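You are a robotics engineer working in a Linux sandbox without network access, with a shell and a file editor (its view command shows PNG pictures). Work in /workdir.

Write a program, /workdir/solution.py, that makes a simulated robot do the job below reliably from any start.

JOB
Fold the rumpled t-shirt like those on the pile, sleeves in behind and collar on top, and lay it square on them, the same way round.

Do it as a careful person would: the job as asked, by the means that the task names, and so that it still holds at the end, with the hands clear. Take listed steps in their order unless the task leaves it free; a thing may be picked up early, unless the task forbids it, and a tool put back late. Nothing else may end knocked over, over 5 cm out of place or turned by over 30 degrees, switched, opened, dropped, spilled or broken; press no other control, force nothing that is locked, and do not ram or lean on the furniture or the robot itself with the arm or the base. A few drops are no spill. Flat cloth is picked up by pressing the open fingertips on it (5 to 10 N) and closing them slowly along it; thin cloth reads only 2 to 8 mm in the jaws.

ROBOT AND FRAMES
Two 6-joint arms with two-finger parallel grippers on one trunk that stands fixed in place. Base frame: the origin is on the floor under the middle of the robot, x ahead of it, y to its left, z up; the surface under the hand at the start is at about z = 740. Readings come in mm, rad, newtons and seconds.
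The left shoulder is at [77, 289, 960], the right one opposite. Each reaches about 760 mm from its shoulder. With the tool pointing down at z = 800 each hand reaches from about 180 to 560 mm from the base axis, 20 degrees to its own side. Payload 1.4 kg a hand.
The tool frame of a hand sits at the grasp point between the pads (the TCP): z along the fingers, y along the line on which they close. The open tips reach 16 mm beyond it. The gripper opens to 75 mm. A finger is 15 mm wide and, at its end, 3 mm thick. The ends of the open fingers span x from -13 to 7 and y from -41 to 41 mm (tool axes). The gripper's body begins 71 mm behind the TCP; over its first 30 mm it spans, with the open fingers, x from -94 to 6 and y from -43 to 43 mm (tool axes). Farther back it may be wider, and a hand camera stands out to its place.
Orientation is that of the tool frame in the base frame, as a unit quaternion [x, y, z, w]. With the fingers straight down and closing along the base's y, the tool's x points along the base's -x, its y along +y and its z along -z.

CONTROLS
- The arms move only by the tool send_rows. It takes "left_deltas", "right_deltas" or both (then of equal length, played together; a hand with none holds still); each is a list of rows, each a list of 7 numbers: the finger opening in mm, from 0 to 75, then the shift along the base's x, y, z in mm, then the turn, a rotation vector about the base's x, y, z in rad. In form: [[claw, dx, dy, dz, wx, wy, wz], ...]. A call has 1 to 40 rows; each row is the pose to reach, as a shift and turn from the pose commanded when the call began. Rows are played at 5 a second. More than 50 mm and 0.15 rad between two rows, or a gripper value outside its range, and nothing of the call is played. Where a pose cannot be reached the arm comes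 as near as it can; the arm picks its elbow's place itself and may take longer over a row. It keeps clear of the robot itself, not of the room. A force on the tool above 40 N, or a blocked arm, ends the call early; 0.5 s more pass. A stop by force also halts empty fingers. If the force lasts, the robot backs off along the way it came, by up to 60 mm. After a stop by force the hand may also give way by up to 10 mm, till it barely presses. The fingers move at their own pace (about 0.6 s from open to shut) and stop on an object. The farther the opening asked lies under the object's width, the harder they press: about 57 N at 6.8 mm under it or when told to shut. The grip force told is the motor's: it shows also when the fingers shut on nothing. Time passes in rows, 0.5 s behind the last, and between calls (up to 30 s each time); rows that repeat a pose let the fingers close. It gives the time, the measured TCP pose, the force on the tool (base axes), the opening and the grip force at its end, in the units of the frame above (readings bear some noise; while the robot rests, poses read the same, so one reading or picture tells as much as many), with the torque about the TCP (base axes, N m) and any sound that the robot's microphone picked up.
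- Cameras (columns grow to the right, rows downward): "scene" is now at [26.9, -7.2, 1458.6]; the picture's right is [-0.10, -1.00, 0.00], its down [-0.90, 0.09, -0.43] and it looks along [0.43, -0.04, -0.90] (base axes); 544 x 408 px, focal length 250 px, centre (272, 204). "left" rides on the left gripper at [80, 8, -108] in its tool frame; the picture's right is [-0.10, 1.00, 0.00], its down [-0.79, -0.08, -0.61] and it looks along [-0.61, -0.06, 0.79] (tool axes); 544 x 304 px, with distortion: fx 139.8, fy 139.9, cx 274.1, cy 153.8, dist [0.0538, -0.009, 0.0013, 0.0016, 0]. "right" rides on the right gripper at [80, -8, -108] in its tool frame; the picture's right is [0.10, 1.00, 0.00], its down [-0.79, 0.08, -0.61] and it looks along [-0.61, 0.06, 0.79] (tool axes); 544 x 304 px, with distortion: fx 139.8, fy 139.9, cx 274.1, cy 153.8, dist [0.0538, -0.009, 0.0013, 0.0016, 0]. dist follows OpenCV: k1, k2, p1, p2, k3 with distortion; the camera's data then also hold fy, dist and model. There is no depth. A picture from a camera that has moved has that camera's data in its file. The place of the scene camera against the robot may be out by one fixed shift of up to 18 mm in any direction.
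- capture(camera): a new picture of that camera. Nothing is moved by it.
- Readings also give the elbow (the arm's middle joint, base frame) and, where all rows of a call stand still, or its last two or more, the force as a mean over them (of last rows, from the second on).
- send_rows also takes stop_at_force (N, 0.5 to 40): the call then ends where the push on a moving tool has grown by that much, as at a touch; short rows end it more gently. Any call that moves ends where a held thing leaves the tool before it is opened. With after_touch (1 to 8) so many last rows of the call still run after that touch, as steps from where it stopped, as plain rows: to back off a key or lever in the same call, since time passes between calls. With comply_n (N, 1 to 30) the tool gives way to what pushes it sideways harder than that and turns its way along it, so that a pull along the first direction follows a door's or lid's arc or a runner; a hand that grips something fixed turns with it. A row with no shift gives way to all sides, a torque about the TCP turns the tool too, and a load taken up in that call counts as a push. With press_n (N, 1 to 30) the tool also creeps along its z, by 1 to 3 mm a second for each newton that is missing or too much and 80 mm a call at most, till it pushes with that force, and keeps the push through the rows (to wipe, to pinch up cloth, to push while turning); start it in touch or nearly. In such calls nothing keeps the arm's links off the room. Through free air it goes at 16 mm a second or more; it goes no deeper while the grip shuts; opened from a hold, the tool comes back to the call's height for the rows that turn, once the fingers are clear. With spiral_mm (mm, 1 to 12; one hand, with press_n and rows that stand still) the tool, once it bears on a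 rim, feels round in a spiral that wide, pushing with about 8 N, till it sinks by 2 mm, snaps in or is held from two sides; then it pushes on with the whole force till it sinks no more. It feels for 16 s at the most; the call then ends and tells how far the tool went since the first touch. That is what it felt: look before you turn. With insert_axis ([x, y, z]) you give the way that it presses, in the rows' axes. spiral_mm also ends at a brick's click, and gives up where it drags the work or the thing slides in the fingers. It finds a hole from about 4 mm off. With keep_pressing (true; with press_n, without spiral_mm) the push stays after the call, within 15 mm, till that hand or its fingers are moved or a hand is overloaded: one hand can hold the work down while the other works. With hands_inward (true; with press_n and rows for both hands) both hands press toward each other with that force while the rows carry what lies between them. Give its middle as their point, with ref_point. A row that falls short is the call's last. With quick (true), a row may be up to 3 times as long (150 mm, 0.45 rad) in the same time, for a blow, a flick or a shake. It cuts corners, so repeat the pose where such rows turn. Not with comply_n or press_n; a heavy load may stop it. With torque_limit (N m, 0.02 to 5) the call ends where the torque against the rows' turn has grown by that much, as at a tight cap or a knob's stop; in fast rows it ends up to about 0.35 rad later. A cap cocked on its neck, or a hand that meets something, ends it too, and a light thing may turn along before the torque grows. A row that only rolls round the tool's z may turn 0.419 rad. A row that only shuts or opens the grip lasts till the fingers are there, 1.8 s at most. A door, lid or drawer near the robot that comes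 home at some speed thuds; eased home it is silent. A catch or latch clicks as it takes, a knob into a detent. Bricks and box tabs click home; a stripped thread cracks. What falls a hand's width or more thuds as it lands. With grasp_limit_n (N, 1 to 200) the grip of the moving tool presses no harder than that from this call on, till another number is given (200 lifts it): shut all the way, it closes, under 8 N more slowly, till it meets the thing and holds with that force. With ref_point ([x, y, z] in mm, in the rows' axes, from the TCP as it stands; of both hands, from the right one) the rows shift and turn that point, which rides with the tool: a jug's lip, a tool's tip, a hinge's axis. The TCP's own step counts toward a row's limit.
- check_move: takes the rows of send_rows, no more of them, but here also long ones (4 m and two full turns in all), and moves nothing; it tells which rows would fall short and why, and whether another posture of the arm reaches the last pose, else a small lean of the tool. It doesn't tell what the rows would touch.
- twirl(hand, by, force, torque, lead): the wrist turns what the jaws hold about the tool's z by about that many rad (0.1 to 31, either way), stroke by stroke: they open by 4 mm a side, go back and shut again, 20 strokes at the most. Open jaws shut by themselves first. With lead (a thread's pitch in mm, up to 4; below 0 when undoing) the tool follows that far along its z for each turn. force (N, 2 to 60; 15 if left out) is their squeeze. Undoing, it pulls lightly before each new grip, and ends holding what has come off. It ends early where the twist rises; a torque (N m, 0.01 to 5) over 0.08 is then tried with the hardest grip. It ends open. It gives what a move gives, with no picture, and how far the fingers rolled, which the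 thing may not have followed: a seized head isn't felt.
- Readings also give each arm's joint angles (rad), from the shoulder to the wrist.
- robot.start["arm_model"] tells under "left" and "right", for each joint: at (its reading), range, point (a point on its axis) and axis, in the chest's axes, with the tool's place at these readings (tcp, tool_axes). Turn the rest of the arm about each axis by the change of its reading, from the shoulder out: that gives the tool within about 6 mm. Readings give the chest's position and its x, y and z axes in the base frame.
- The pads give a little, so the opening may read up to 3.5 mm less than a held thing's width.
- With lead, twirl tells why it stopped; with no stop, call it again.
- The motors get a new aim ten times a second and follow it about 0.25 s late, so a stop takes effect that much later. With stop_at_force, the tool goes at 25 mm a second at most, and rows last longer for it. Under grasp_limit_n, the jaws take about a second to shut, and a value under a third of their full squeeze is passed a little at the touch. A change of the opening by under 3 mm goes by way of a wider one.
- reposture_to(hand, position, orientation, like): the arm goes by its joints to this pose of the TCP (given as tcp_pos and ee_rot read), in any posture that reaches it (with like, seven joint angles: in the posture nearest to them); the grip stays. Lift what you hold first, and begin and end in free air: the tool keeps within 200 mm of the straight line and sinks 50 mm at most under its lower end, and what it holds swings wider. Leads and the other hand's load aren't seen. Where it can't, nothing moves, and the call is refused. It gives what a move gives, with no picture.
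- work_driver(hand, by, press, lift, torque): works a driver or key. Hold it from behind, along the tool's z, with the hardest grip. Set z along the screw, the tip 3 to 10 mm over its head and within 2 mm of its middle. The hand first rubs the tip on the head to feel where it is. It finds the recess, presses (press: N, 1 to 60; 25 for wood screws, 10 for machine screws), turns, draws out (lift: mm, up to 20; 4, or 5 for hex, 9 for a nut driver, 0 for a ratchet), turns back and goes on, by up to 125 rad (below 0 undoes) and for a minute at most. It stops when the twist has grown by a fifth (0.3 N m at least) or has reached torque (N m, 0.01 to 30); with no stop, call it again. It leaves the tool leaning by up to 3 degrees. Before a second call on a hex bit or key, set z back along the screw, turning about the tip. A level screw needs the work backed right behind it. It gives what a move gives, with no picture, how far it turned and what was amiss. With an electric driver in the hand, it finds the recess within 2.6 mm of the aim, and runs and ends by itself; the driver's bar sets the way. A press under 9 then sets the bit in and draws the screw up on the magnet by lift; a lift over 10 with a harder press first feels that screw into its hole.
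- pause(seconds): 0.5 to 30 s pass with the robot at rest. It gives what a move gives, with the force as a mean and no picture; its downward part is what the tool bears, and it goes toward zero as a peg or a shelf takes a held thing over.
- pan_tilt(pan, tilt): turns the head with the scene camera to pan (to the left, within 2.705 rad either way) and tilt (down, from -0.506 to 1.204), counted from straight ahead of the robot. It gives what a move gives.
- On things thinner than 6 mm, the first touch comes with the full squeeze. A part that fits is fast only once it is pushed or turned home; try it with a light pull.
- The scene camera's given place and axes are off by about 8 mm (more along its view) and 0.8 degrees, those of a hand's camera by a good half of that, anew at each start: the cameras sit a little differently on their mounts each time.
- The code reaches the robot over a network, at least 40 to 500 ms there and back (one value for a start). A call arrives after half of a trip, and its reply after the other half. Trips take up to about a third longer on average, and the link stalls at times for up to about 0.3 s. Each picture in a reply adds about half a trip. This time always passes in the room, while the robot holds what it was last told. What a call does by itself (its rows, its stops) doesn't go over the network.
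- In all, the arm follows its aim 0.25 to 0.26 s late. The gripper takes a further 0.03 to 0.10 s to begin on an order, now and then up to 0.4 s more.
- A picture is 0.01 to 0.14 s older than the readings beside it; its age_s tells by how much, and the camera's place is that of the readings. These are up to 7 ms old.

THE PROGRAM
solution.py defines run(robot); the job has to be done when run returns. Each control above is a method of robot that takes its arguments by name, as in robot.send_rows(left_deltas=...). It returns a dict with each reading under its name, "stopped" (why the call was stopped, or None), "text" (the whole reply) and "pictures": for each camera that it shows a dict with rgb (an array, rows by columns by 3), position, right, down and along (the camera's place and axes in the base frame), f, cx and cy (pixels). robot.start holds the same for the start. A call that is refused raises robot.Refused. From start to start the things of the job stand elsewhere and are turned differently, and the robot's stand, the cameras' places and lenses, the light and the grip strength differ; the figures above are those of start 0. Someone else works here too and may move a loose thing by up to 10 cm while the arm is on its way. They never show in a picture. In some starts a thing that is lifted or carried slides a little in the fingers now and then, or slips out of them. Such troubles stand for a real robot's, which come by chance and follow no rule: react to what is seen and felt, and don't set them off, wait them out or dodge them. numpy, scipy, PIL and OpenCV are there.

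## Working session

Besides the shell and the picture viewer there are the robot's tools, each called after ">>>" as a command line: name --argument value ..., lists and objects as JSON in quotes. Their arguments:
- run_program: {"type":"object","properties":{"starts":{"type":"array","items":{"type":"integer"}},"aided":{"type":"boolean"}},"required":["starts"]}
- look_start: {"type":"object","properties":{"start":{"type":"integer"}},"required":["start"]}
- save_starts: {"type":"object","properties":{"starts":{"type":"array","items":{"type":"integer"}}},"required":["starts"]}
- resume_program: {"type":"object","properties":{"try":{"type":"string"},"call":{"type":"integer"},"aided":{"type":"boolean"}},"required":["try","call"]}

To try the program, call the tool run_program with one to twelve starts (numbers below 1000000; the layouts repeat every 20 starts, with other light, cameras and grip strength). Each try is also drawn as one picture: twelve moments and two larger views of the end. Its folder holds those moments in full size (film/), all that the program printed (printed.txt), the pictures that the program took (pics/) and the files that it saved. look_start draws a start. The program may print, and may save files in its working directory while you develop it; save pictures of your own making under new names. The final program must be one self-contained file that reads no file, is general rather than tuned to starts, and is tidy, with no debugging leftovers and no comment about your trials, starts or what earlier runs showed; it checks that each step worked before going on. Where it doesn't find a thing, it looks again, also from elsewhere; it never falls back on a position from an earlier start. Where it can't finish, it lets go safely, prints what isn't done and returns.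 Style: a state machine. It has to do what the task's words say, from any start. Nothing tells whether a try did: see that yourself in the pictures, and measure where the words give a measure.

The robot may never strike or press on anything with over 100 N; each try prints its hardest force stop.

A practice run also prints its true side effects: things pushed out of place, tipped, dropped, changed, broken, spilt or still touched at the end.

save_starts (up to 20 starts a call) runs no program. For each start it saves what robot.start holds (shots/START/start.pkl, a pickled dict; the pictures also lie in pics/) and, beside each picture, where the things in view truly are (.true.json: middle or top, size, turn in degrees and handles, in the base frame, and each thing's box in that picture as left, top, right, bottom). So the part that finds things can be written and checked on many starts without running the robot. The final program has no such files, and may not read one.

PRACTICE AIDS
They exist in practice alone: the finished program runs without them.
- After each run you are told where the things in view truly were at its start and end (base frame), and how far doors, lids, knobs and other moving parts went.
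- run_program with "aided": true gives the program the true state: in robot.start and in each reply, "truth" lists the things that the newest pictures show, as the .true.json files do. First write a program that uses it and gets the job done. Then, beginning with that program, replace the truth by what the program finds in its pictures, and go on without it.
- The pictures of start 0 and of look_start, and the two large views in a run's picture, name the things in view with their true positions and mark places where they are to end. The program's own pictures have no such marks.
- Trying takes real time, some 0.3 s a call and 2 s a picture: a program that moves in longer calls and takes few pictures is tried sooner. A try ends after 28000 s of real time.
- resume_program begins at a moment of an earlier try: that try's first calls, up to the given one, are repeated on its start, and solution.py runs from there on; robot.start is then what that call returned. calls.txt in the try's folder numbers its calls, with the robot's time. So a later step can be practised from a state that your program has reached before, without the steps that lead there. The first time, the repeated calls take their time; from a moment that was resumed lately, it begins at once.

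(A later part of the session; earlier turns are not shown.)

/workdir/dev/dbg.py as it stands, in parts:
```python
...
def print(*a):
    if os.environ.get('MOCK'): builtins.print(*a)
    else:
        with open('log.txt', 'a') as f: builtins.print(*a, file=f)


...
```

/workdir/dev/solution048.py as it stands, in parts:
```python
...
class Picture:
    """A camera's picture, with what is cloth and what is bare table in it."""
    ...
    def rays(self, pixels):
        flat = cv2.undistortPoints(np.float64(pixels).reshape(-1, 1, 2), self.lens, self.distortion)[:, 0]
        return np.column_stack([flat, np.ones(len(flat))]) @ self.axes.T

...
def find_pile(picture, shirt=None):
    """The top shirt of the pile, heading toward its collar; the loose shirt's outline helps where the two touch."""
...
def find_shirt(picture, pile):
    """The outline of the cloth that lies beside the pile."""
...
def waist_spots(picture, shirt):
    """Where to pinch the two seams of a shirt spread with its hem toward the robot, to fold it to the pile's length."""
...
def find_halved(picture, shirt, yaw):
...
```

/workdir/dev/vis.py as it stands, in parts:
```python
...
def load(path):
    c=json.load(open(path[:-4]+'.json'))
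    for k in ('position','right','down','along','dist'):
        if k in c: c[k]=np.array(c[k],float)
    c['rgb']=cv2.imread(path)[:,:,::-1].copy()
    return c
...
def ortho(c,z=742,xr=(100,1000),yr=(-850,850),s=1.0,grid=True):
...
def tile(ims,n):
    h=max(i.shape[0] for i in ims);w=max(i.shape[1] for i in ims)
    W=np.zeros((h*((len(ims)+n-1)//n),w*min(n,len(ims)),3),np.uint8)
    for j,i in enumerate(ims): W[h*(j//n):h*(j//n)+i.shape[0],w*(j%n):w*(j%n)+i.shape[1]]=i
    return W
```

View /workdir/view/meas.png

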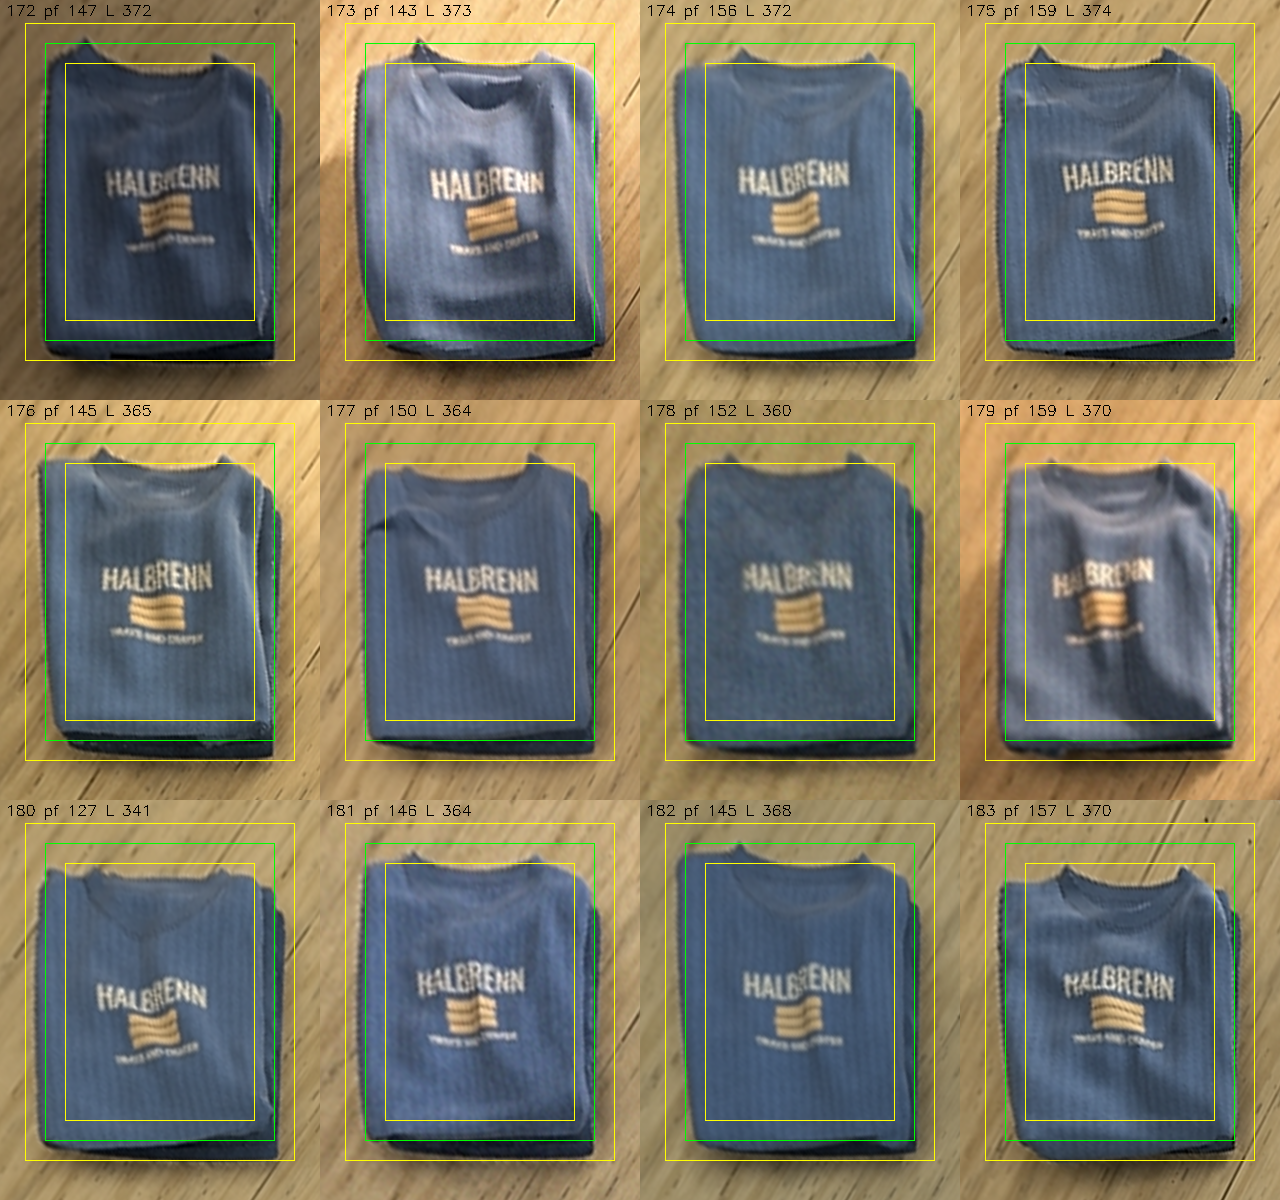

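View /workdir/view/ends.png

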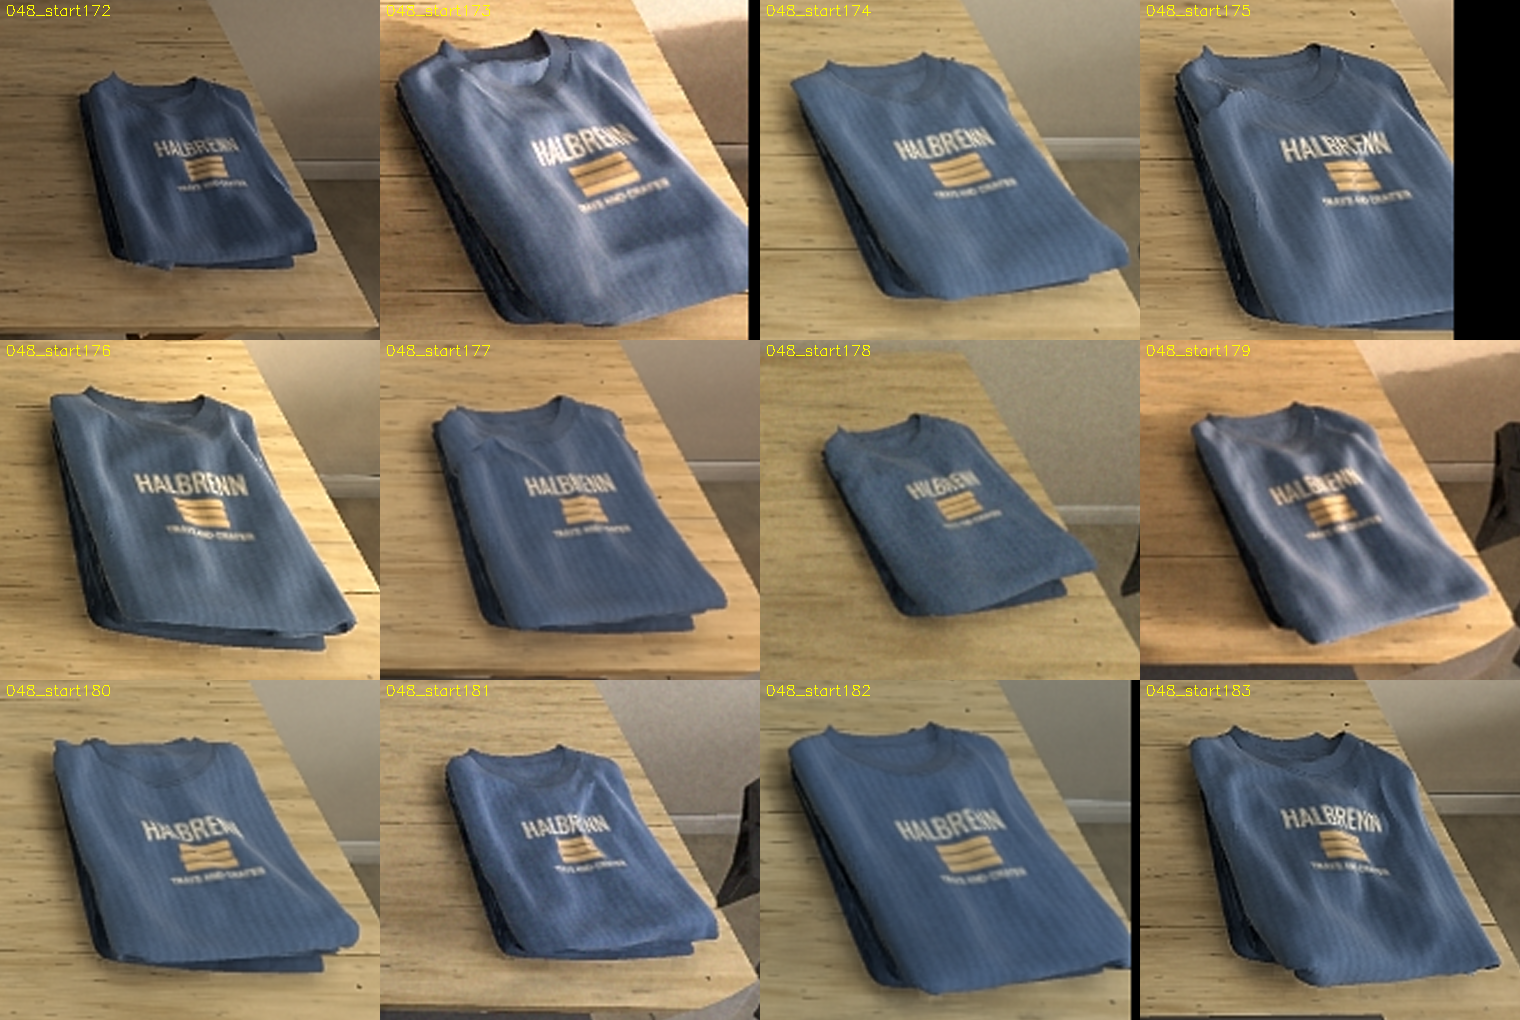

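```bash
cd /workdir; cat dev/lib.py; ls dev/*.py | tr '\n' ' '; echo; cat runs/048_start180/calls.txt | cut -c1-220 | head -40; ls runs/048_start180/pics | grep png | tr '\n' ' '
```

```text
import sys,os;sys.path.insert(0,'/workdir/dev');os.environ['MOCK']='1'
from vis import *
import re
exec(''.join(open(f'/workdir/dev/{n}.py').read() for n in 'arms sight shapes dbg'.split()))
num=lambda s:[float(x) for x in re.findall(r'-?\d+\.?\d*',s.replace('float64',''))]
def stages(run,what):
    for d in sorted(glob.glob(f'/workdir/runs/{run}_*'),key=lambda p:int(p.split('start')[-1])):
        ps=sorted(glob.glob(d+'/pics/*_scene.png'));i=0;T=E=None
        for l in open(d+'/log.txt'):
            if l.startswith(('  truth','  pic')): i+=1;T=num(l)
            if l.startswith('LOOK'): E=num(l)[:3]
            if l.startswith(what): yield os.path.basename(d),ps[min(i,len(ps)-1)],T,Box(np.array(E[:2]),E[2],372,286)
dev/all.py dev/arms.py dev/arms043.py dev/dbg.py dev/e.py dev/e007.py dev/e014.py dev/e015.py dev/e017.py dev/e043.py dev/e048.py dev/ed.py dev/ends.py dev/hands.py dev/job.py dev/job018.py dev/job019.py dev/job020.py dev/job022.py dev/job024.py dev/job025.py dev/job026.py dev/job030.py dev/job032.py dev/job033.py dev/job036.py dev/job037.py dev/job041.py dev/job042.py dev/job043.py dev/job047.py dev/job048.py dev/job_base.py dev/kin.py dev/last.py dev/lay.py dev/lib.py dev/lib0.py dev/meas.py dev/mock.py dev/ops.py dev/ops014.py dev/ops017.py dev/seq.py dev/shapes.py dev/shapes017.py dev/shapes018.py dev/shapes036.py dev/shapes041.py dev/shapes042.py dev/shapes043.py dev/sheet.py dev/sight.py dev/sight017.py dev/sight043.py dev/sight047.py dev/solution043.py dev/solution048.py dev/stage.py dev/t_170.py dev/t_9.py dev/t_b.py dev/t_back.py dev/t_c3.py dev/t_c4.py dev/t_c5.py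 dev/t_c6.py dev/t_c7.py dev/t_clear.py dev/t_col.py dev/t_col2.py dev/t_dome.py dev/t_fing.py dev/t_fs.py dev/t_h.py dev/t_h2.py dev/t_hang.py dev/t_heap.py dev/t_hem.py dev/t_hem2.py dev/t_hem3.py dev/t_hg.py dev/t_hm.py dev/t_hv.py dev/t_hv2.py dev/t_l.py dev/t_lag.py dev/t_lays.py dev/t_lp.py dev/t_mv.py dev/t_open.py dev/t_pf.py dev/t_ph.py dev/t_pile.py dev/t_pitch.py dev/t_pr.py dev/t_reg.py dev/t_reg2.py dev/t_rp.py dev/t_rp2.py dev/t_rp3.py dev/t_shear.py dev/t_side.py dev/t_skew.py dev/t_taut.py dev/t_tilt.py dev/t_tilt2.py dev/t_tilt3.py dev/t_tint.py dev/t_tip.py dev/t_top.py dev/t_w.py dev/t_x2.py dev/t_x3.py dev/t_z.py dev/vis.py dev/x.py dev/x1.py dev/x2.py dev/x3.py 
1 1.2 s pan_tilt
2 4.0 s send_rows
3 4.2 s capture
4 4.8 s capture
5 5.2 s capture
6 9.7 s send_rows
7 9.9 s capture
8 10.2 s capture
9 10.5 s capture
10 12.1 s send_rows
11 27.4 s send_rows
12 28.8 s send_rows
13 34.4 s send_rows
14 42.0 s send_rows
15 43.7 s send_rows
16 43.8 s capture
17 44.1 s capture
18 45.3 s send_rows
19 47.5 s send_rows
20 47.7 s capture
21 52.2 s send_rows
22 52.4 s capture
23 52.7 s capture
24 52.9 s capture
25 54.8 s send_rows
26 69.8 s send_rows
27 71.2 s send_rows
28 74.1 s send_rows
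29 78.8 s send_rows
30 83.7 s send_rows
31 88.6 s send_rows
32 93.7 s send_rows
33 95.4 s send_rows
34 96.7 s send_rows
35 98.8 s send_rows
36 102.5 s send_rows
37 102.7 s capture
38 107.2 s send_rows
39 112.1 s send_rows
40 113.0 s send_rows
000_left.png 000_right.png 000_scene.png 003_scene.png 004_left.png 005_right.png 008_scene.png 009_left.png 010_right.png 020_left.png 021_right.png 025_scene.png 027_scene.png 028_left.png 029_right.png 047_scene.png 054_scene.png 056_scene.png 057_left.png 058_right.png 066_scene.png 071_scene.png 076_scene.png 081_scene.png 086_scene.png 090_scene.png 097_scene.png 
```

```bash
cd /workdir; for r in 040 041 042 047; do for d in runs/${r}_*; do echo -n "$d "; grep -h '^waist' $d/printed.txt | tail -1 | tr '\n' ' '; grep -h '^halved' $d/printed.txt | head -1 | sed 's/.*print/print/'; done; done
```

```text
runs/040_start131 runs/041_start136 runs/041_start137 runs/041_start138 runs/041_start139 runs/041_start140 runs/041_start141 runs/041_start142 runs/041_start143 runs/041_start144 runs/041_start145 runs/041_start146 runs/041_start147 runs/042_start148 runs/042_start149 runs/042_start150 runs/042_start151 runs/042_start152 runs/042_start153 runs/042_start154 runs/042_start155 runs/042_start156 runs/042_start157 runs/042_start158 runs/042_start159 runs/047_start106 runs/047_start110 runs/047_start119 runs/047_start130 runs/047_start133 runs/047_start139 runs/047_start141 runs/047_start156 runs/047_start159 runs/047_start161 runs/047_start169 runs/047_start170 
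```

```bash
cd /workdir; for r in 041 042 047; do for d in runs/${r}_*; do echo -n "${d:5} "; grep -h -A5 '^waist' $d/log.txt | grep '^waist\|reg' | tail -3 | sed 's/np.float64//g' | tr '\n' ' '; grep -h '^halved' $d/log.txt | head -1 | sed 's/.*print/print/'; done; done; sed -n 1,40p runs/047_start106/log.txt | cut -c1-260; cat dev/dbg.py
```

```text
041_start136 waist [244.5 -12. ] 0.02 2.8 {'left': 210.0, 'right': 245.0} 290 [437.1 -31. ]   reg l [-3.1 -1.6] [-9.4  0.5] 1.0 print 151 collar [367.7   3.3] 0 0
041_start137 waist [256.9  11. ] 0.03 1.4 {'left': 218.0, 'right': 251.0} 281 [424.6 -22.3]   reg l [10.9  8.6] [ 6.7 12.8] 1.0 print 146 collar [364.3 -18.5] 0 0
041_start138 waist [234.6  -8. ] 0.06 0.9 {'left': 194.0, 'right': 242.0} 267 [404.  -19.7]   reg l [-19.8  -4.1] [-27.1  -5.1] 1.0 print 146 collar [362.7  13.8] 0 0
041_start139 waist [239.1  -5. ] 0.06 3.3 {'left': 201.0, 'right': 231.0} 268 [405.5 -10.3]   reg l [-14.7  -2.5] [-19.2   1.7] 1.0 print 149 collar [365.  -6.] 0 0
041_start140 waist [237.9  11. ] 0.02 2.2 {'left': 216.0, 'right': 229.0} 272 [411.   -7.9]   reg l [-12.3  16.5] [-7.2 23.2] 0.93 print 161 collar [376.6 -17.8] 0 0
041_start141 waist [254.5   4. ] 0.02 1.6 {'left': 205.0, 'right': 232.0} 281 [424.6  -7. ]   reg l [3.8 4. ] [5.2 6.6] 1.0 print 155 collar [373.8  -2.2] 0 0
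041_start142 waist [249.  25.] -0.06 2.5 {'left': 227.0, 'right': 225.0} 295 [444.4  -5.2]   reg l [-3.3 21.9] [-8.  25.8] 1.0 print 144 collar [371.4 -12. ] 0 0
041_start143 waist [247.3  12. ] 0.05 2.8 {'left': 198.0, 'right': 236.0} 269 [407.7 -49. ]   reg l [-12.7  17.8] [-17.2  19.6] 1.0 print 150 collar [372.6  27.1] 0 0
041_start144 waist [279.   0.] 0.03 2.3 {'left': 211.0, 'right': 250.0} 289 [436.2 -26.2]   reg l [18.8  0.1] [16.7  5.4] 1.0 print 147 collar [352.4 -29.5] 0 0
041_start145 waist [268.1  -4. ] 0.07 1.4 {'left': 198.0, 'right': 245.0} 263 [398.  -26.2]   reg l [8.3 2. ] [8.3 2. ] 0.0 print 150 collar [375.3   9.7] 0 0
041_start146 waist [262.9   7. ] 0.08 1.5 {'left': 221.0, 'right': 226.0} 270 [408.3  -3.2]   reg l [-0.2 10.5] [ 0.9 13.1] 1.0 print 145 collar [363.7  28.5] 0 0
041_start147 waist [251.6   7. ] 0.04 1.0 {'left': 196.0, 'right': 228.0} 289 [436.  -20.1]   reg l [9.2 3.1] [10.5  9. ] 1.0 print 163 collar [385.4   4.2] 0 0
042_start148 waist [251.1  -4. ] 0.02 1.6 {'left': 194.0, 'right': 225.0} 283 [427.5 -32.1]   reg l [ 5.1 -8.5] [-5.8 -3.4] 1.0 print 155 collar [364.3   1.5] 0 0
042_start149 waist [272.6  35. ] -0.01 1.8 {'left': 208.0, 'right': 234.0} 281 [423.7 -36.7]   reg l [ 1.5 16.1] [-9.4 20.3] 1.0 print 150 collar [368.4  -5.8] 0 0
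042_start150 waist [267.5 105. ] 0.01 1.5 {'left': 204.0, 'right': 225.0} 274 [414.9   5.3]   reg l [14.5 11.5] [15.9 15.4] 1.0 print 154 collar [371.5  -5.2] 0 0
042_start151 waist [251.9 -12. ] 0.05 1.2 {'left': 199.0, 'right': 244.0} 275 [415.9 -39.1]   reg l [ 1.1 -5.7] [-1.9 -5. ] 1.0 print 147 collar [367.    3.5] 0 0
042_start152 waist [240.6  22. ] 0.03 2.7 {'left': 216.0, 'right': 239.0} 291 [438.1 -18.4]   reg l [ 3.3 15.8] [ 2.1 22.9] 1.0 print 153 collar [359.5 -15.7] 0 0
042_start153 waist [268.  -5.] 0.01 1.8 {'left': 219.0, 'right': 240.0} 261 [396.1 -14.2]   reg l [ 7.1 -5.5] [10.5 -4.8] 0.96 print 159 collar [369.4 -12.2] 0 0
042_start154 waist [250.  -3.] 0.03 1.9 {'left': 219.0, 'right': 232.0} 279 [421.6 -15.7]   reg l [-1.1 -6.4] [-1.1 -6.4] 0.0 print 156 collar [374.6  -2.3] 0 0
042_start155 waist [252.8 -11. ] 0.02 1.5 {'left': 240.0, 'right': 230.0} 285 [429.3  11.5]   reg l [  0.8 -15.4] [  6.4 -10.5] 1.0 print 161 collar [386.7  -0.1] 0 0
042_start156 waist [255.8 -20. ] 0.04 0.9 {'left': 206.0, 'right': 222.0} 271 [410.5 -23.1]   reg l [-2.3 -8.2] [ -5.  -13.4] 1.0 print 126 collar [321.1  -1.6] 0 0
042_start157 waist [248.1 -18. ] 0.04 1.7 {'left': 211.0, 'right': 248.0} 280 [423.3 -29.8]   reg l [  2.9 -16.4] [  9.4 -13.6] 0.98 print 140 collar [360.1 -19. ] 0 0
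042_start158 waist [239.9   7. ] 0.0 2.2 {'left': 207.0, 'right': 215.0} 282 [425.9  -7.5]   reg l [-7.3  3.5] [-10.5   3.6] 1.0 print 143 collar [355.5  26.6] 0 0
042_start159 waist [243.5 -23. ] 0.04 3.0 {'left': 227.0, 'right': 247.0} 280 [423.5 -12.5]   reg l [ -4.5 -13.9] [-7.1 -9. ] 1.0 print 154 collar [380.3   9.4] 0 0
047_start106 waist [266.9  -5. ] 0.05 1.9 {'left': 229.0, 'right': 225.0} 289 [435.4  -3.7]   reg l [11.7  0.2] [9.3 4. ] 1.0 print 139 collar [364.9  21. ] 0 0
047_start110 waist [273.9  70. ] 0.02 1.6 {'left': 232.0, 'right': 234.0} 289 [435.1  -0.1]   reg l [24.3 -6.9] [35.4 -4.8] 1.0 print 146 collar [366.1  -3.8] 0 0
047_start119 waist [273.4 -16. ] 0.07 2.0 {'left': 212.0, 'right': 238.0} 278 [420.  -22.2]   reg l [ 8.3 -5.2] [11.6 -2.6] 1.0 print 156 collar [377.2   1.8] 0 0
047_start130 waist [247.2  77. ] 0.02 1.0 {'left': 232.0, 'right': 227.0} 269 [407.7   8.5]   reg l [-5.6 -8.9] [-7.9 -8.5] 1.0 print 146 collar [363.5  -7.4] 0 0
047_start133 waist [254.2  -1. ] 0.03 2.3 {'left': 215.0, 'right': 232.0} 281 [424.6 -16.5]   reg l [2.8 2.7] [7.  7.4] 1.0 print 159 collar [384.9   3.1] 0 0
047_start139 waist [244.5  -6. ] 0.08 0.9 {'left': 186.0, 'right': 236.0} 269 [407.5 -16. ]   reg l [-14.2  -2. ] [-14.7   0.1] 1.0 print 150 collar [360.6 -11. ] 0 0
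047_start141 waist [248.6   7. ] 0.01 2.6 {'left': 202.0, 'right': 222.0} 277 [418.5   4.8]   reg l [5.8 4.5] [9.  7.2] 1.0 print 147 collar [360.4   5.7] 0 0
047_start156 waist [252.6 -13. ] 0.03 2.6 {'left': 203.0, 'right': 233.0} 267 [404.9 -13.4]   reg l [-1.9 -8.8] [ -4.4 -13.5] 1.0 print 148 collar [359.    8.8] 0 0
047_start159 waist [249.8 -26. ] 0.06 0.7 {'left': 213.0, 'right': 247.0} 285 [430.5 -13. ]   reg l [ -3.5 -13.1] [-7.4 -6.5] 1.0 print 158 collar [380.9   0.8] 0 0
047_start161 waist [219.  10.] 0.02 0.5 {'left': 227.0, 'right': 246.0} 274 [414.2 -13.6]   reg l [-19.   10.6] [-20.3  13.7] 1.0 print 158 collar [384.7   0.1] 0 0
047_start169 waist [266.1  -8. ] -0.03 0.9 {'left': 234.0, 'right': 243.0} 287 [432.2 -14.4]   reg l [-2.7  1.9] [0.5 1.8] 1.0 print 157 collar [378.  -15.7] 0 0
047_start170 waist [256.9  53. ] 0.02 3.1 {'left': 235.0, 'right': 238.0} 280 [422.7   0.4]   reg l [  6.4 -10.3] [ 8.6 -6.3] 1.0 print 161 collar [387.5   2.9] 0 0
VAR 4 {}
park l [ 230  560 1009] err [-3 -2  0] F [-1 -1 -1] open 74.9 0.0
park r [ 230 -560 1009] err [-1  0  0] F [-1  1 -2] open 74.9 0.0
  truth [[605, 119, 742], [537, -314, 742], [207, -73, 741], [260, -71, 751]] neck [266, 175, 747] top 791.0 corners [[677, -89, 745], [298, 249, 758], [196, -71, 751], [537, -314, 742]] centre [374.0, 7.0, 753.0]
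  PILE [([422, -524, 769], 3.0), ([427, -530, 749], 0.0)]
LOOK [ 431.3 -534.1] 0.0 t 4.2
  PILE [([422, -524, 769], 3.0), ([427, -530, 749], 0.0)]
  PILE [([422, -524, 769], 3.0), ([427, -530, 749], 0.0)]
mounts {'left': array([ 2. , -2. , -9.5]), 'right': array([-2.5,  0. , -7. ])}
  truth [[605, 119, 742], [537, -314, 742], [207, -73, 741], [260, -71, 751]] neck [266, 175, 747] top 791.0 corners [[677, -89, 745], [298, 249, 758], [196, -71, 751], [537, -314, 742]] centre [374.0, 7.0, 753.0]
  PILE [([422, -524, 769], 3.0), ([427, -530, 749], 0.0)]
  moved 0.0
  PILE [([422, -524, 769], 3.0), ([427, -530, 749], 0.0)]
  reg l [0. 0.] [14.2 -0.1] 1.0
  PILE [([422, -524, 769], 3.0), ([427, -530, 749], 0.0)]
  reg r [10.8 -0.3] [13.3 -8.8] 1.0
press l [599  83 755] err [-3  1  3] F [0 0 1] open 60.1 0.0
press r [ 537 -275  755] err [-1  0  2] F [0 0 2] open 60.1 0.2
closed l [608  77 746] err [0 0 0] F [-5  1  7] open 1.2 54.6
closed r [ 536 -275  740] err [0 0 0] F [-6 -1  9] open 3.1 57.1
up l [599  83 775] err [ -7   3 -14] F [ 0  0 -2] open 1.2 57.3
up r [ 537 -275  775] err [  2   0 -11] F [ 0  0 -2] open 3.1 56.8
press l [590  78 755] err [-12   6  -7] F [ 4 -1  8] open 71.4 0.0
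closed l [584  77 744] err [0 0 0] F [-4  0 12] open 2.3 33.1
up l [590  78 775] err [ -3   2 -15] F [ 7 -4 -1] open 2.3 32.6
top l [ 630  223 1460] err [  5   0 -29] F [-3 -1 -2] open 2.3 32.4
top r [ 630 -223 1460] err [ 10   5 -25] F [-6  1 -6] open 3.1 56.7
  PILE [([422, -524, 769], 3.0), ([427, -530, 749], 0.0)]
  PILE [([422, -524, 769], 3.0), ([427, -530, 749], 0.0)]
park l [ 230  560 1010] err [ -7   4 -12] F [-2 -1  0] open 73.3 0.1
park r [ 230 -560 1009] err [ 1  0 -4] F [-1  1 -1] open 72.9 0.0
  truth [[316, 214, 753], [290, -226, 745], [742, -223, 757], [645, 267, 741]] neck [623, 43, 741] top 790.0 corners [[742, -223, 757], [729, 251, 754], [257, 219, 748], [265, -235, 755]] centre [539.0, 16.0, 751.0]
  PILE [([422, -524, 769], 3.0), ([427, -530, 749], 0.0)]
LOOK [ 431.3 -534.1] 0.0 t 67.2
  reg l [12.1 -1.2] [11.1  2.2] 1.0
  reg r [12.3 -5.9] [ 6.8 -5.6] 1.0
waist [266.9  -5. ] 0.05 1.9 {'left': 229.0, 'right': 225.0} 289 [435.4  -3.7]
  truth [[316, 214, 753], [290, -226, 745], [742, -223, 757], [645, 267, 741]] neck [623, 43, 741] top 790.0 corners [[742, -223, 757], [729, 251, 754], [257, 219, 748], [265, -235, 755]] centre [539.0, 16.0, 751.0]
  PILE [([422, -524, 769], 3.0), ([427, -530, 749], 0.0)]
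  moved 0.0
import time
T0 = time.time()
np.set_printoptions(precision=1, suppress=True, linewidth=200)
SIG = np.array([[317.2, 103.4, 963.5, 307.9, -128.8, 987.9], [304.5, 138.2, 997.9, 311.2, -127.4, 963.7], [319.5, 98.1, 963.7, 300.6, -145.6, 1005.0], [307.1, 130.4, 963.4, 317.5, -104.7, 963.4], [257.9, 93.8, 1014.8, 300.7, -145.7, 985.7], [320.5, 101.1, 963.2, 343.8, -194.7, 963.2], [262.8, 78.8, 1001.2, 350.6, -182.3, 963.4], [255.1, 97.1, 1017.7, 314.6, -115.6, 963.0], [302.7, 144.1, 963.1, 257.3, -94.1, 1018.6], [306.3, 133.7, 963.1, 266.2, -59.6, 963.3], [283.3, 177.3, 998.0, 272.1, -25.4, 963.6], [256.2, 94.2, 1009.5, 339.1, -203.3, 963.1], [353.1, 179.0, 963.4, 319.6, -100.5, 963.4], [310.6, 122.2, 998.7, 249.1, -111.6, 1025.0], [324.3, 87.0, 963.3, 302.3, -141.6, 963.5], [272.0, 40.4, 963.1, 293.7, -265.2, 1009.1], [317.0, 107.1, 985.0, 292.1, -161.6, 985.8], [316.4, 114.2, 962.8, 314.2, -116.4, 963.3], [321.1, 95.9, 963.2, 300.9, -145.5, 1003.3], [315.4, 110.0, 963.4, 312.1, -120.2, 963.4]])
def layout(robot): return int(np.argmin(np.linalg.norm(SIG - (robot.start['left_tcp_pos'] + robot.start['right_tcp_pos']), axis=1)))
import builtins, os
def print(*a):
    if os.environ.get('MOCK'): builtins.print(*a)
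    else:
        with open('log.txt', 'a') as f: builtins.print(*a, file=f)


def balls(hand, tip, axes):
    q=joint_angles(hand,tip,axes);out=np.array([*toward(-SIDE[hand]*q[0]),0]);up=np.array([0,0,1.])
    sh=np.array([*arm_foot(hand),SHOULDER_Z])+20*out;el=sh+UPPER_ARM*(math.sin(q[1])*out+math.cos(q[1])*up)
    pitch=q[3]+q[1]+q[2]-math.pi/2;w=tip-182.3*axes[:,2]-41*axes[:,0];pj=w-74*(math.cos(pitch)*out-math.sin(pitch)*up)
    T=lambda *v:tip+axes@(np.array(v,float)-TIP)
    return np.array([sh,(sh+el)/2,el,(el+pj)/2,(el+3*pj)/4,pj,w,T(-44,0,-125),T(-44,0,-85),T(90,0,-112),T(-15,0,-35)])
RAD=np.array([65,55,70,55,55,60,65,55,62,38,40.])
class Bot(Arms):
    def show(s, tag='', hands=HANDS):
        for h in hands:
            print(tag, h[0], np.int_(s.tip(h)), 'err', np.int_(s.felt_tip(h) - s.tip(h)), 'F', np.int_(s.reading[h + '_ft_force']), 'open', s.reading[h + '_opening'], s.reading[h + '_gripper_force'])
    def send(s, rows, **kw):
        for h in rows[0]:
            last = joint_angles(h, s.tip(h), s.turn[h])
            for r in rows:
                q = joint_angles(h, *r[h][:2]); m = slack(h, *r[h][:2])
                if m < 0: print('  unreachable', h, r[h][0], round(m, 2), np.degrees(q))
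                elif np.abs(q - last).max() > 0.36: print('  JUMP', h, r[h][0], np.degrees(q - last))
                last = q
        if len(rows[0]) == 2:
            G = np.array([np.linalg.norm(balls('left', *r['left'][:2])[:, None] - balls('right', *r['right'][:2]), axis=2) - RAD[:, None] - RAD for r in rows])
            i = np.unravel_index(G.argmin(), G.shape)
            if G.min() < 25: print('  GAP', int(G.min()), np.array(i), rows[i[0]]['left'][0], rows[i[0]]['right'][0])
        for h in rows[0]:
            low = min(balls(h, *r[h][:2])[9, 2] for r in rows) - 30
            if low < 785: print('  CAMLOW', h, int(low), rows[-1][h][0])
        ok = super().send(rows, **kw)
        extra = [l for l in s.reading['text'].split('\n') if not l.startswith(('time_s', 'left_', 'right_', 'chest', 'head', 'left joints', 'right joints', 'stops so far'))]
        if extra: print('  NOTE', extra)
        if not ok: print('  NOTE', s.reading['stopped']); s.show('stop')
        return ok
    def told(s, cam, r):
        s.truth = next((t for t in r.get('truth', []) if 'neck' in t), None)
        if cam == 'scene' and not s.truth: print('  pic')
        for t in r.get('truth', []):
            if 'neck' in t and cam == 'scene': print('  truth', np.int_(t['own_corners']).tolist(), 'neck', np.int_(t['neck']).tolist(), 'top', t['top_z'], 'corners', np.int_(t['corners']).tolist(), 'centre', t['centre'])
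        P = sorted([t for t in r.get('truth', []) if 'neck' not in t], key=lambda t: -t['centre'][2])
        if P: print('  PILE', [(np.int_(t['centre']).tolist(), t['yaw'] + 90) for t in P])
V = {}
```

```bash
cd /workdir/dev; cat > t_180.py <<'E'
from lib import *
d='/workdir/runs/048_start180/pics/'
ims=[cv2.resize(cv2.imread(d+n+'.png'),(816,612)) for n in ('025_scene','027_scene','028_left','029_right','047_scene','054_scene')]
cv2.imwrite('/workdir/view/a.png',tile(ims,2))
for dd in sorted(glob.glob('/workdir/runs/048_*'))+sorted(glob.glob('/workdir/runs/043_*')):
    ps=sorted(glob.glob(dd+'/pics/*_scene.png'))
    print(dd[-3:],end=' ')
    for p in ps[3:5]:
        pic=Picture(load(p));q=find_pile(pic)
        if q is None: continue
        s=find_shirt(pic,q)
        if waist_spots(pic,s): break
E
python3 t_180.py
```

```text
Traceback (most recent call last):
  File "/workdir/dev/t_180.py", line 7, in <module>
    print(dd[-3:],end=' ')
    ~~~~~^^^^^^^^^^^^^^^^^
TypeError: print() got an unexpected keyword argument 'end'
```

View /workdir/view/a.png

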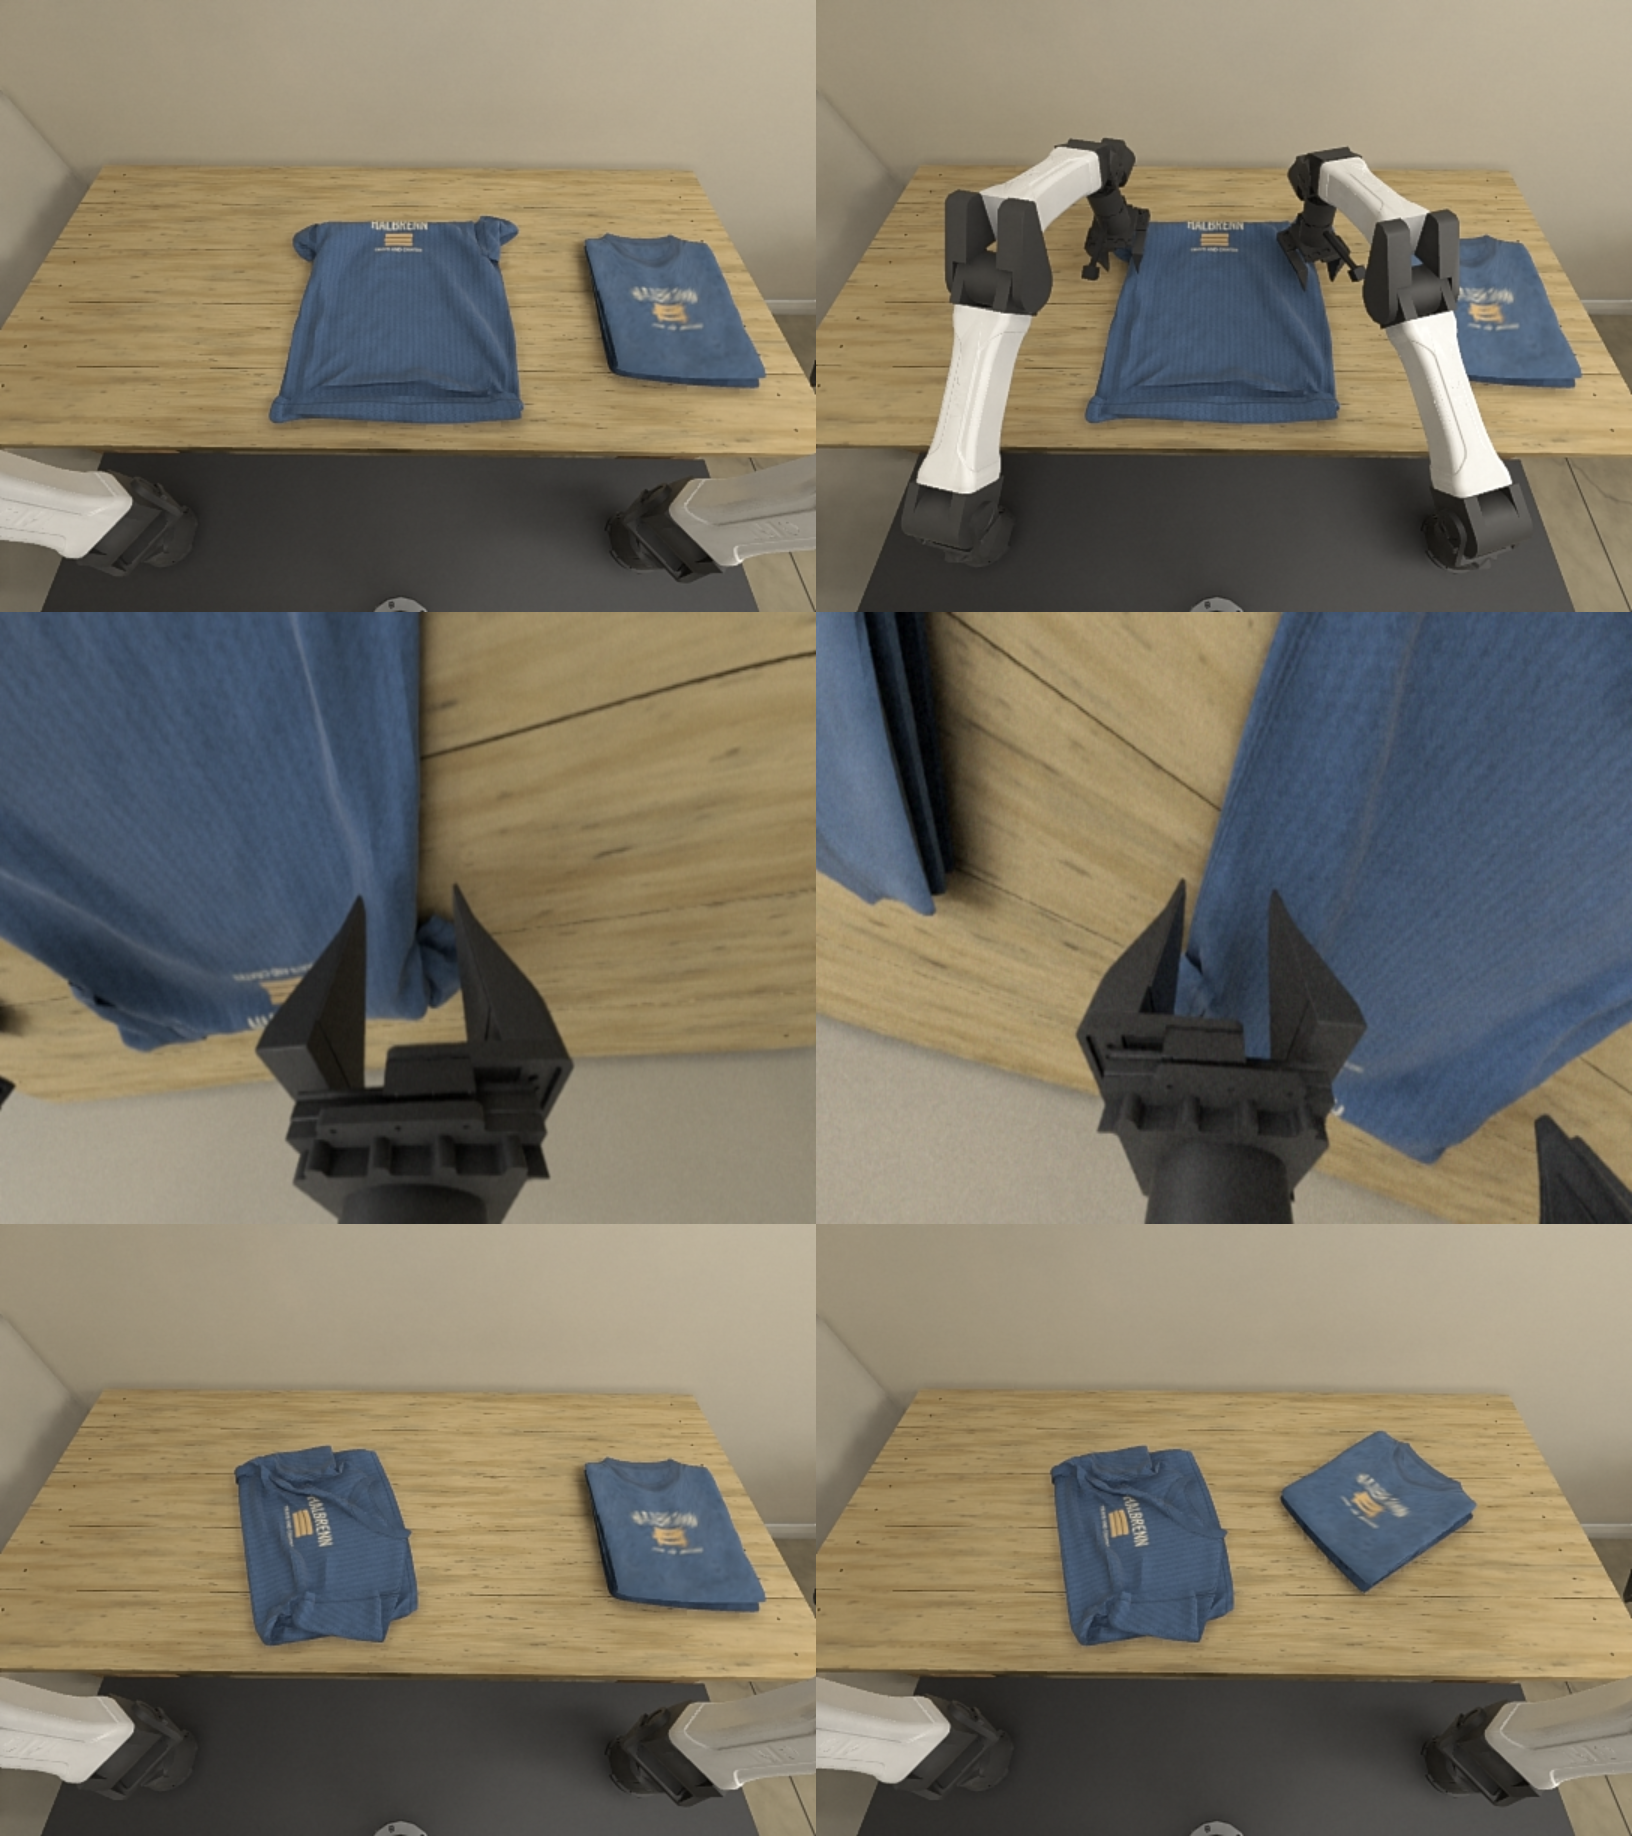

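```bash
cd /workdir/dev; cat ../runs/048_start180/pics/028_left.json; echo; cat vis.py; cat > t_180.py <<'E'
from lib import *
import io,contextlib
for dd in sorted(glob.glob('/workdir/runs/048_*'))+sorted(glob.glob('/workdir/runs/043_*')):
    ps=sorted(glob.glob(dd+'/pics/*_scene.png'))
    b=io.StringIO()
    with contextlib.redirect_stdout(b):
      for p in ps[3:4]:
        pic=Picture(load(p));q=find_pile(pic)
        if q is None: continue
        s=find_shirt(pic,q)
        if waist_spots(pic,s): break
      pic=Picture(load(ps[5]));q=find_pile(pic)
      if q: find_halved(pic,find_shirt(pic,q),-1.32)
    print(dd[-3:],b.getvalue().replace('\n',' '))
E
python3 t_180.py
```

```text
{"position": [446.9, 214.1, 912.7], "right": [0.1264, 0.9918, 0.0223], "down": [0.7143, -0.1065, 0.6917], "along": [0.6884, -0.0715, -0.7218], "f": 139.8, "cx": 274.1, "cy": 153.8, "fy": 139.9, "dist": [0.0538, -0.009, 0.0013, 0.0016, 0], "model": "radial", "age_s": 0.029}
import json,sys,glob,os,numpy as np,cv2
def load(path):
    c=json.load(open(path[:-4]+'.json'))
    for k in ('position','right','down','along','dist'):
        if k in c: c[k]=np.array(c[k],float)
    c['rgb']=cv2.imread(path)[:,:,::-1].copy()
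    return c
def project(c,P):
    d=np.asarray(P,float)-c['position'];z=d@c['along'];z=np.where(z>1,z,np.nan)
    x=d@c['right']/z;y=d@c['down']/z
    if 'dist' in c:
        k1,k2,p1,p2,k3=c['dist'];r2=x*x+y*y;r2=np.where(r2<5.5,r2,np.nan);g=1+k1*r2+k2*r2*r2+k3*r2**3
        x,y=x*g+2*p1*x*y+p2*(r2+2*x*x),y*g+p1*(r2+2*y*y)+2*p2*x*y
    return np.stack([c['cx']+c['f']*x,c['cy']+c.get('fy',c['f'])*y],-1)
def ortho(c,z=742,xr=(100,1000),yr=(-850,850),s=1.0,grid=True):
    xs=np.arange(xr[1],xr[0],-1/s);ys=np.arange(yr[1],yr[0],-1/s)
    X,Y=np.meshgrid(xs,ys,indexing='ij')
    uv=np.nan_to_num(project(c,np.stack([X,Y,np.full_like(X,z)],-1)),nan=-99).astype(np.float32)-0.5
    im=cv2.remap(c['rgb'],uv[...,0],uv[...,1],cv2.INTER_CUBIC)[:,:,::-1].copy()
    if grid:
        for x in range(-200,1200,100):
            for y in range(-1000,1000,100):
                p=(int((yr[1]-y)*s),int((xr[1]-x)*s));cv2.drawMarker(im,p,(0,0,255),cv2.MARKER_CROSS,5)
            cv2.putText(im,str(x),(0,int((xr[1]-x)*s)+4),0,0.35,(0,0,160))
        for y in range(-1000,1000,100): cv2.putText(im,str(y),(int((yr[1]-y)*s)-10,10),0,0.33,(0,0,160))
    return im
def tile(ims,n):
    h=max(i.shape[0] for i in ims);w=max(i.shape[1] for i in ims)
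    W=np.zeros((h*((len(ims)+n-1)//n),w*min(n,len(ims)),3),np.uint8)
    for j,i in enumerate(ims): W[h*(j//n):h*(j//n)+i.shape[0],w*(j%n):w*(j%n)+i.shape[1]]=i
    return W
172 waist [262.6  11. ] 0.02 2.5 {'left': 222.0, 'right': 249.0} 286 [431.4 -17.5] halved [480.1 365.1] -1.32 stray 0.5 print 147 collar [372.5   0.2] 0 0 
173 waist [263.8   8. ] 0.04 0.8 {'left': 210.0, 'right': 232.0} 286 [432.  -30.1] halved [457.7 356.6] -1.32 stray 0.6 print 143 collar [373.9  -3.9] 0 0 
174 waist [246.9  10. ] 0.05 2.8 {'left': 218.0, 'right': 258.0} 290 [437.6 -21.6] halved [445.4 361.8] -1.32 stray 0.6 print 156 collar [372.4 -25.7] 0 0 
175 waist [259.7 -12. ] 0.08 1.5 {'left': 201.0, 'right': 246.0} 278 [420.3 -33.4] halved [440.6 343.1] -1.3 stray 1.2 print 159 collar [373.9   0.4] 0 0 
176 waist [252.6 -24. ] 0.07 0.7 {'left': 204.0, 'right': 250.0} 285 [430.  -28.9] halved [453.8 323.9] -1.31 stray 0.5 print 145 collar [365.1  -7.1] 0 0 
177 waist [259.2   7. ] 0.03 1.6 {'left': 200.0, 'right': 242.0} 277 [418.2 -32.3] halved [450.5 341.1] -1.31 stray 0.6 print 150 collar [364.6   3.7] 0 0 
178 waist [246.2 -18. ] 0.1 2.7 {'left': 196.0, 'right': 235.0} 275 [416.  -47.4] halved [410.3 322.6] -1.3 stray 0.8 print 152 collar [360.6  12.2] 0 0 
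179 waist [261.5  -2. ] 0.03 3.2 {'left': 219.0, 'right': 233.0} 269 [406.7 -10.5] halved [450.3 330.8] -1.25 stray 0.7 print 159 collar [369.3  -6.9] 0 0 
180 waist [255.  18.] -0.02 2.4 {'left': 216.0, 'right': 225.0} 292 [439.8  14.7] halved [481.3 349.6] -1.26 stray 0.7 print 127 collar [341.2 -14.1] 0 0 
181 waist [266.1  -6. ] 0.01 3.0 {'left': 213.0, 'right': 235.0} 286 [431.  -16.5] halved [477.  328.4] -1.28 stray 0.7 print 147 collar [364.2  -5.1] 0 0 
182 waist [263.6  -5. ] -0.01 1.5 {'left': 208.0, 'right': 239.0} 288 [434.  -27.8] halved [467.5 327.5] -1.32 stray 0.5 print 145 collar [368.    1.9] 0 0 
183 waist [243.2   4. ] 0.03 1.8 {'left': 216.0, 'right': 242.0} 260 [394.2 -30. ] halved [432.6 343. ] -1.31 stray 0.6 print 157 collar [370.8 -18.8] 0 0 
160 waist [250.  19.] 0.02 1.1 {'left': 217.0, 'right': 227.0} 294 [442.3  13.3] halved [472.1 363.5] -1.27 stray 0.5 print 146 collar [366.2  -5.6] 0 0 
161 waist [219.6  17. ] -0.02 1.8 {'left': 210.0, 'right': 228.0} 282 [425.2  10.1] halved [453.  358.6] -1.28 stray 0.8 print 159 collar [382.3  -0.3] 0 0 
162 waist [261.7   8. ] 0.01 2.7 {'left': 212.0, 'right': 253.0} 297 [452.5 -40.7] halved [449.5 359.6] -1.29 stray 0.4 print 160 collar [383.2 -21.2] 0 0 
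163 waist [275.6 -16. ] 0.02 1.3 {'left': 214.0, 'right': 249.0} 281 [424.5 -36.2] halved [456.9 337.3] -1.33 stray 0.3 print 153 collar [369.2  -6.6] 0 0 
164 waist [264.3  -6. ] 0.01 1.1 {'left': 213.0, 'right': 241.0} 289 [435.6 -28.5] halved [455.2 350.8] -1.33 stray 0.6 print 164 collar [387.2  17.9] 0 0 
165 waist [258.4  17. ] 0.02 1.7 {'left': 216.0, 'right': 243.0} 282 [425.1 -19. ] halved [463.6 366.1] -1.3 stray 0.5 print 159 collar [376.3  -6.6] 0 0 
166 waist [282.1  24. ] 0.05 1.5 {'left': 226.0, 'right': 220.0} 262 [396.8   3.3] halved [474.2 349.1] -1.31 stray 0.5 print 137 collar [358.8  35.5] 0 0 
167 waist [261.6   4. ] 0.01 2.1 {'left': 223.0, 'right': 246.0} 287 [432.3 -14.2] halved [479.7 342.3] -1.28 stray 0.5 print 147 collar [363. -22.] 0 0 
168 waist [273.5   5. ] -0.02 2.6 {'left': 220.0, 'right': 236.0} 294 [442.9 -29.5] halved [471.5 341.8] -1.34 stray 0.3 print 148 collar [366.1 -14.1] 0 0 
169 waist [263.9  -5. ] 0.01 1.8 {'left': 212.0, 'right': 257.0} 288 [434.2 -31.1] halved [446.  339.6] -1.33 stray 0.6 print 145 collar [363.3 -13. ] 0 0 
170 waist [253.9  45. ] -0.01 1.9 {'left': 241.0, 'right': 226.0} 289 [435.7  10.9] halved [460.1 330.9] -1.24 stray 0.4 print 151 collar [372.4  -9.4] 0 0 
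171 waist [253.4   5. ] 0.04 2.0 {'left': 205.0, 'right': 246.0} 272 [411.5 -25.4] halved [462.2 344.1] -1.31 stray 1.0 print 140 collar [362.9  41. ] 0 0 
```

```bash
cd /workdir/dev; cat > t_180.py <<'E'
from lib import *
ims=[]
for r in ['048_start180','042_start156','048_start181','043_start160','048_start182']:
    dd='/workdir/runs/'+r
    ps=sorted(glob.glob(dd+'/pics/*_scene.png'))
    k=7 if r.startswith('042') else 5
    for p,xr,yr in((ps[3],(200,850),(-330,330)),(ps[4],(200,850),(-330,330)),(ps[k],(180,830),(-150,510))):
        im=ortho(load(p),745,xr,yr,0.75);cv2.putText(im,r,(30,30),0,0.5,(0,0,0));ims.append(im)
cv2.imwrite('/workdir/view/a.png',tile(ims[:12],3))
E
python3 t_180.py; ls ../runs/048_start180/film
```

```text
00_0s.png
01_10s.png
02_42s.png
03_52s.png
04_89s.png
05_103s.png
06_123s.png
07_143s.png
08_167s.png
09_179s.png
10_200s.png
11_217s.png
```

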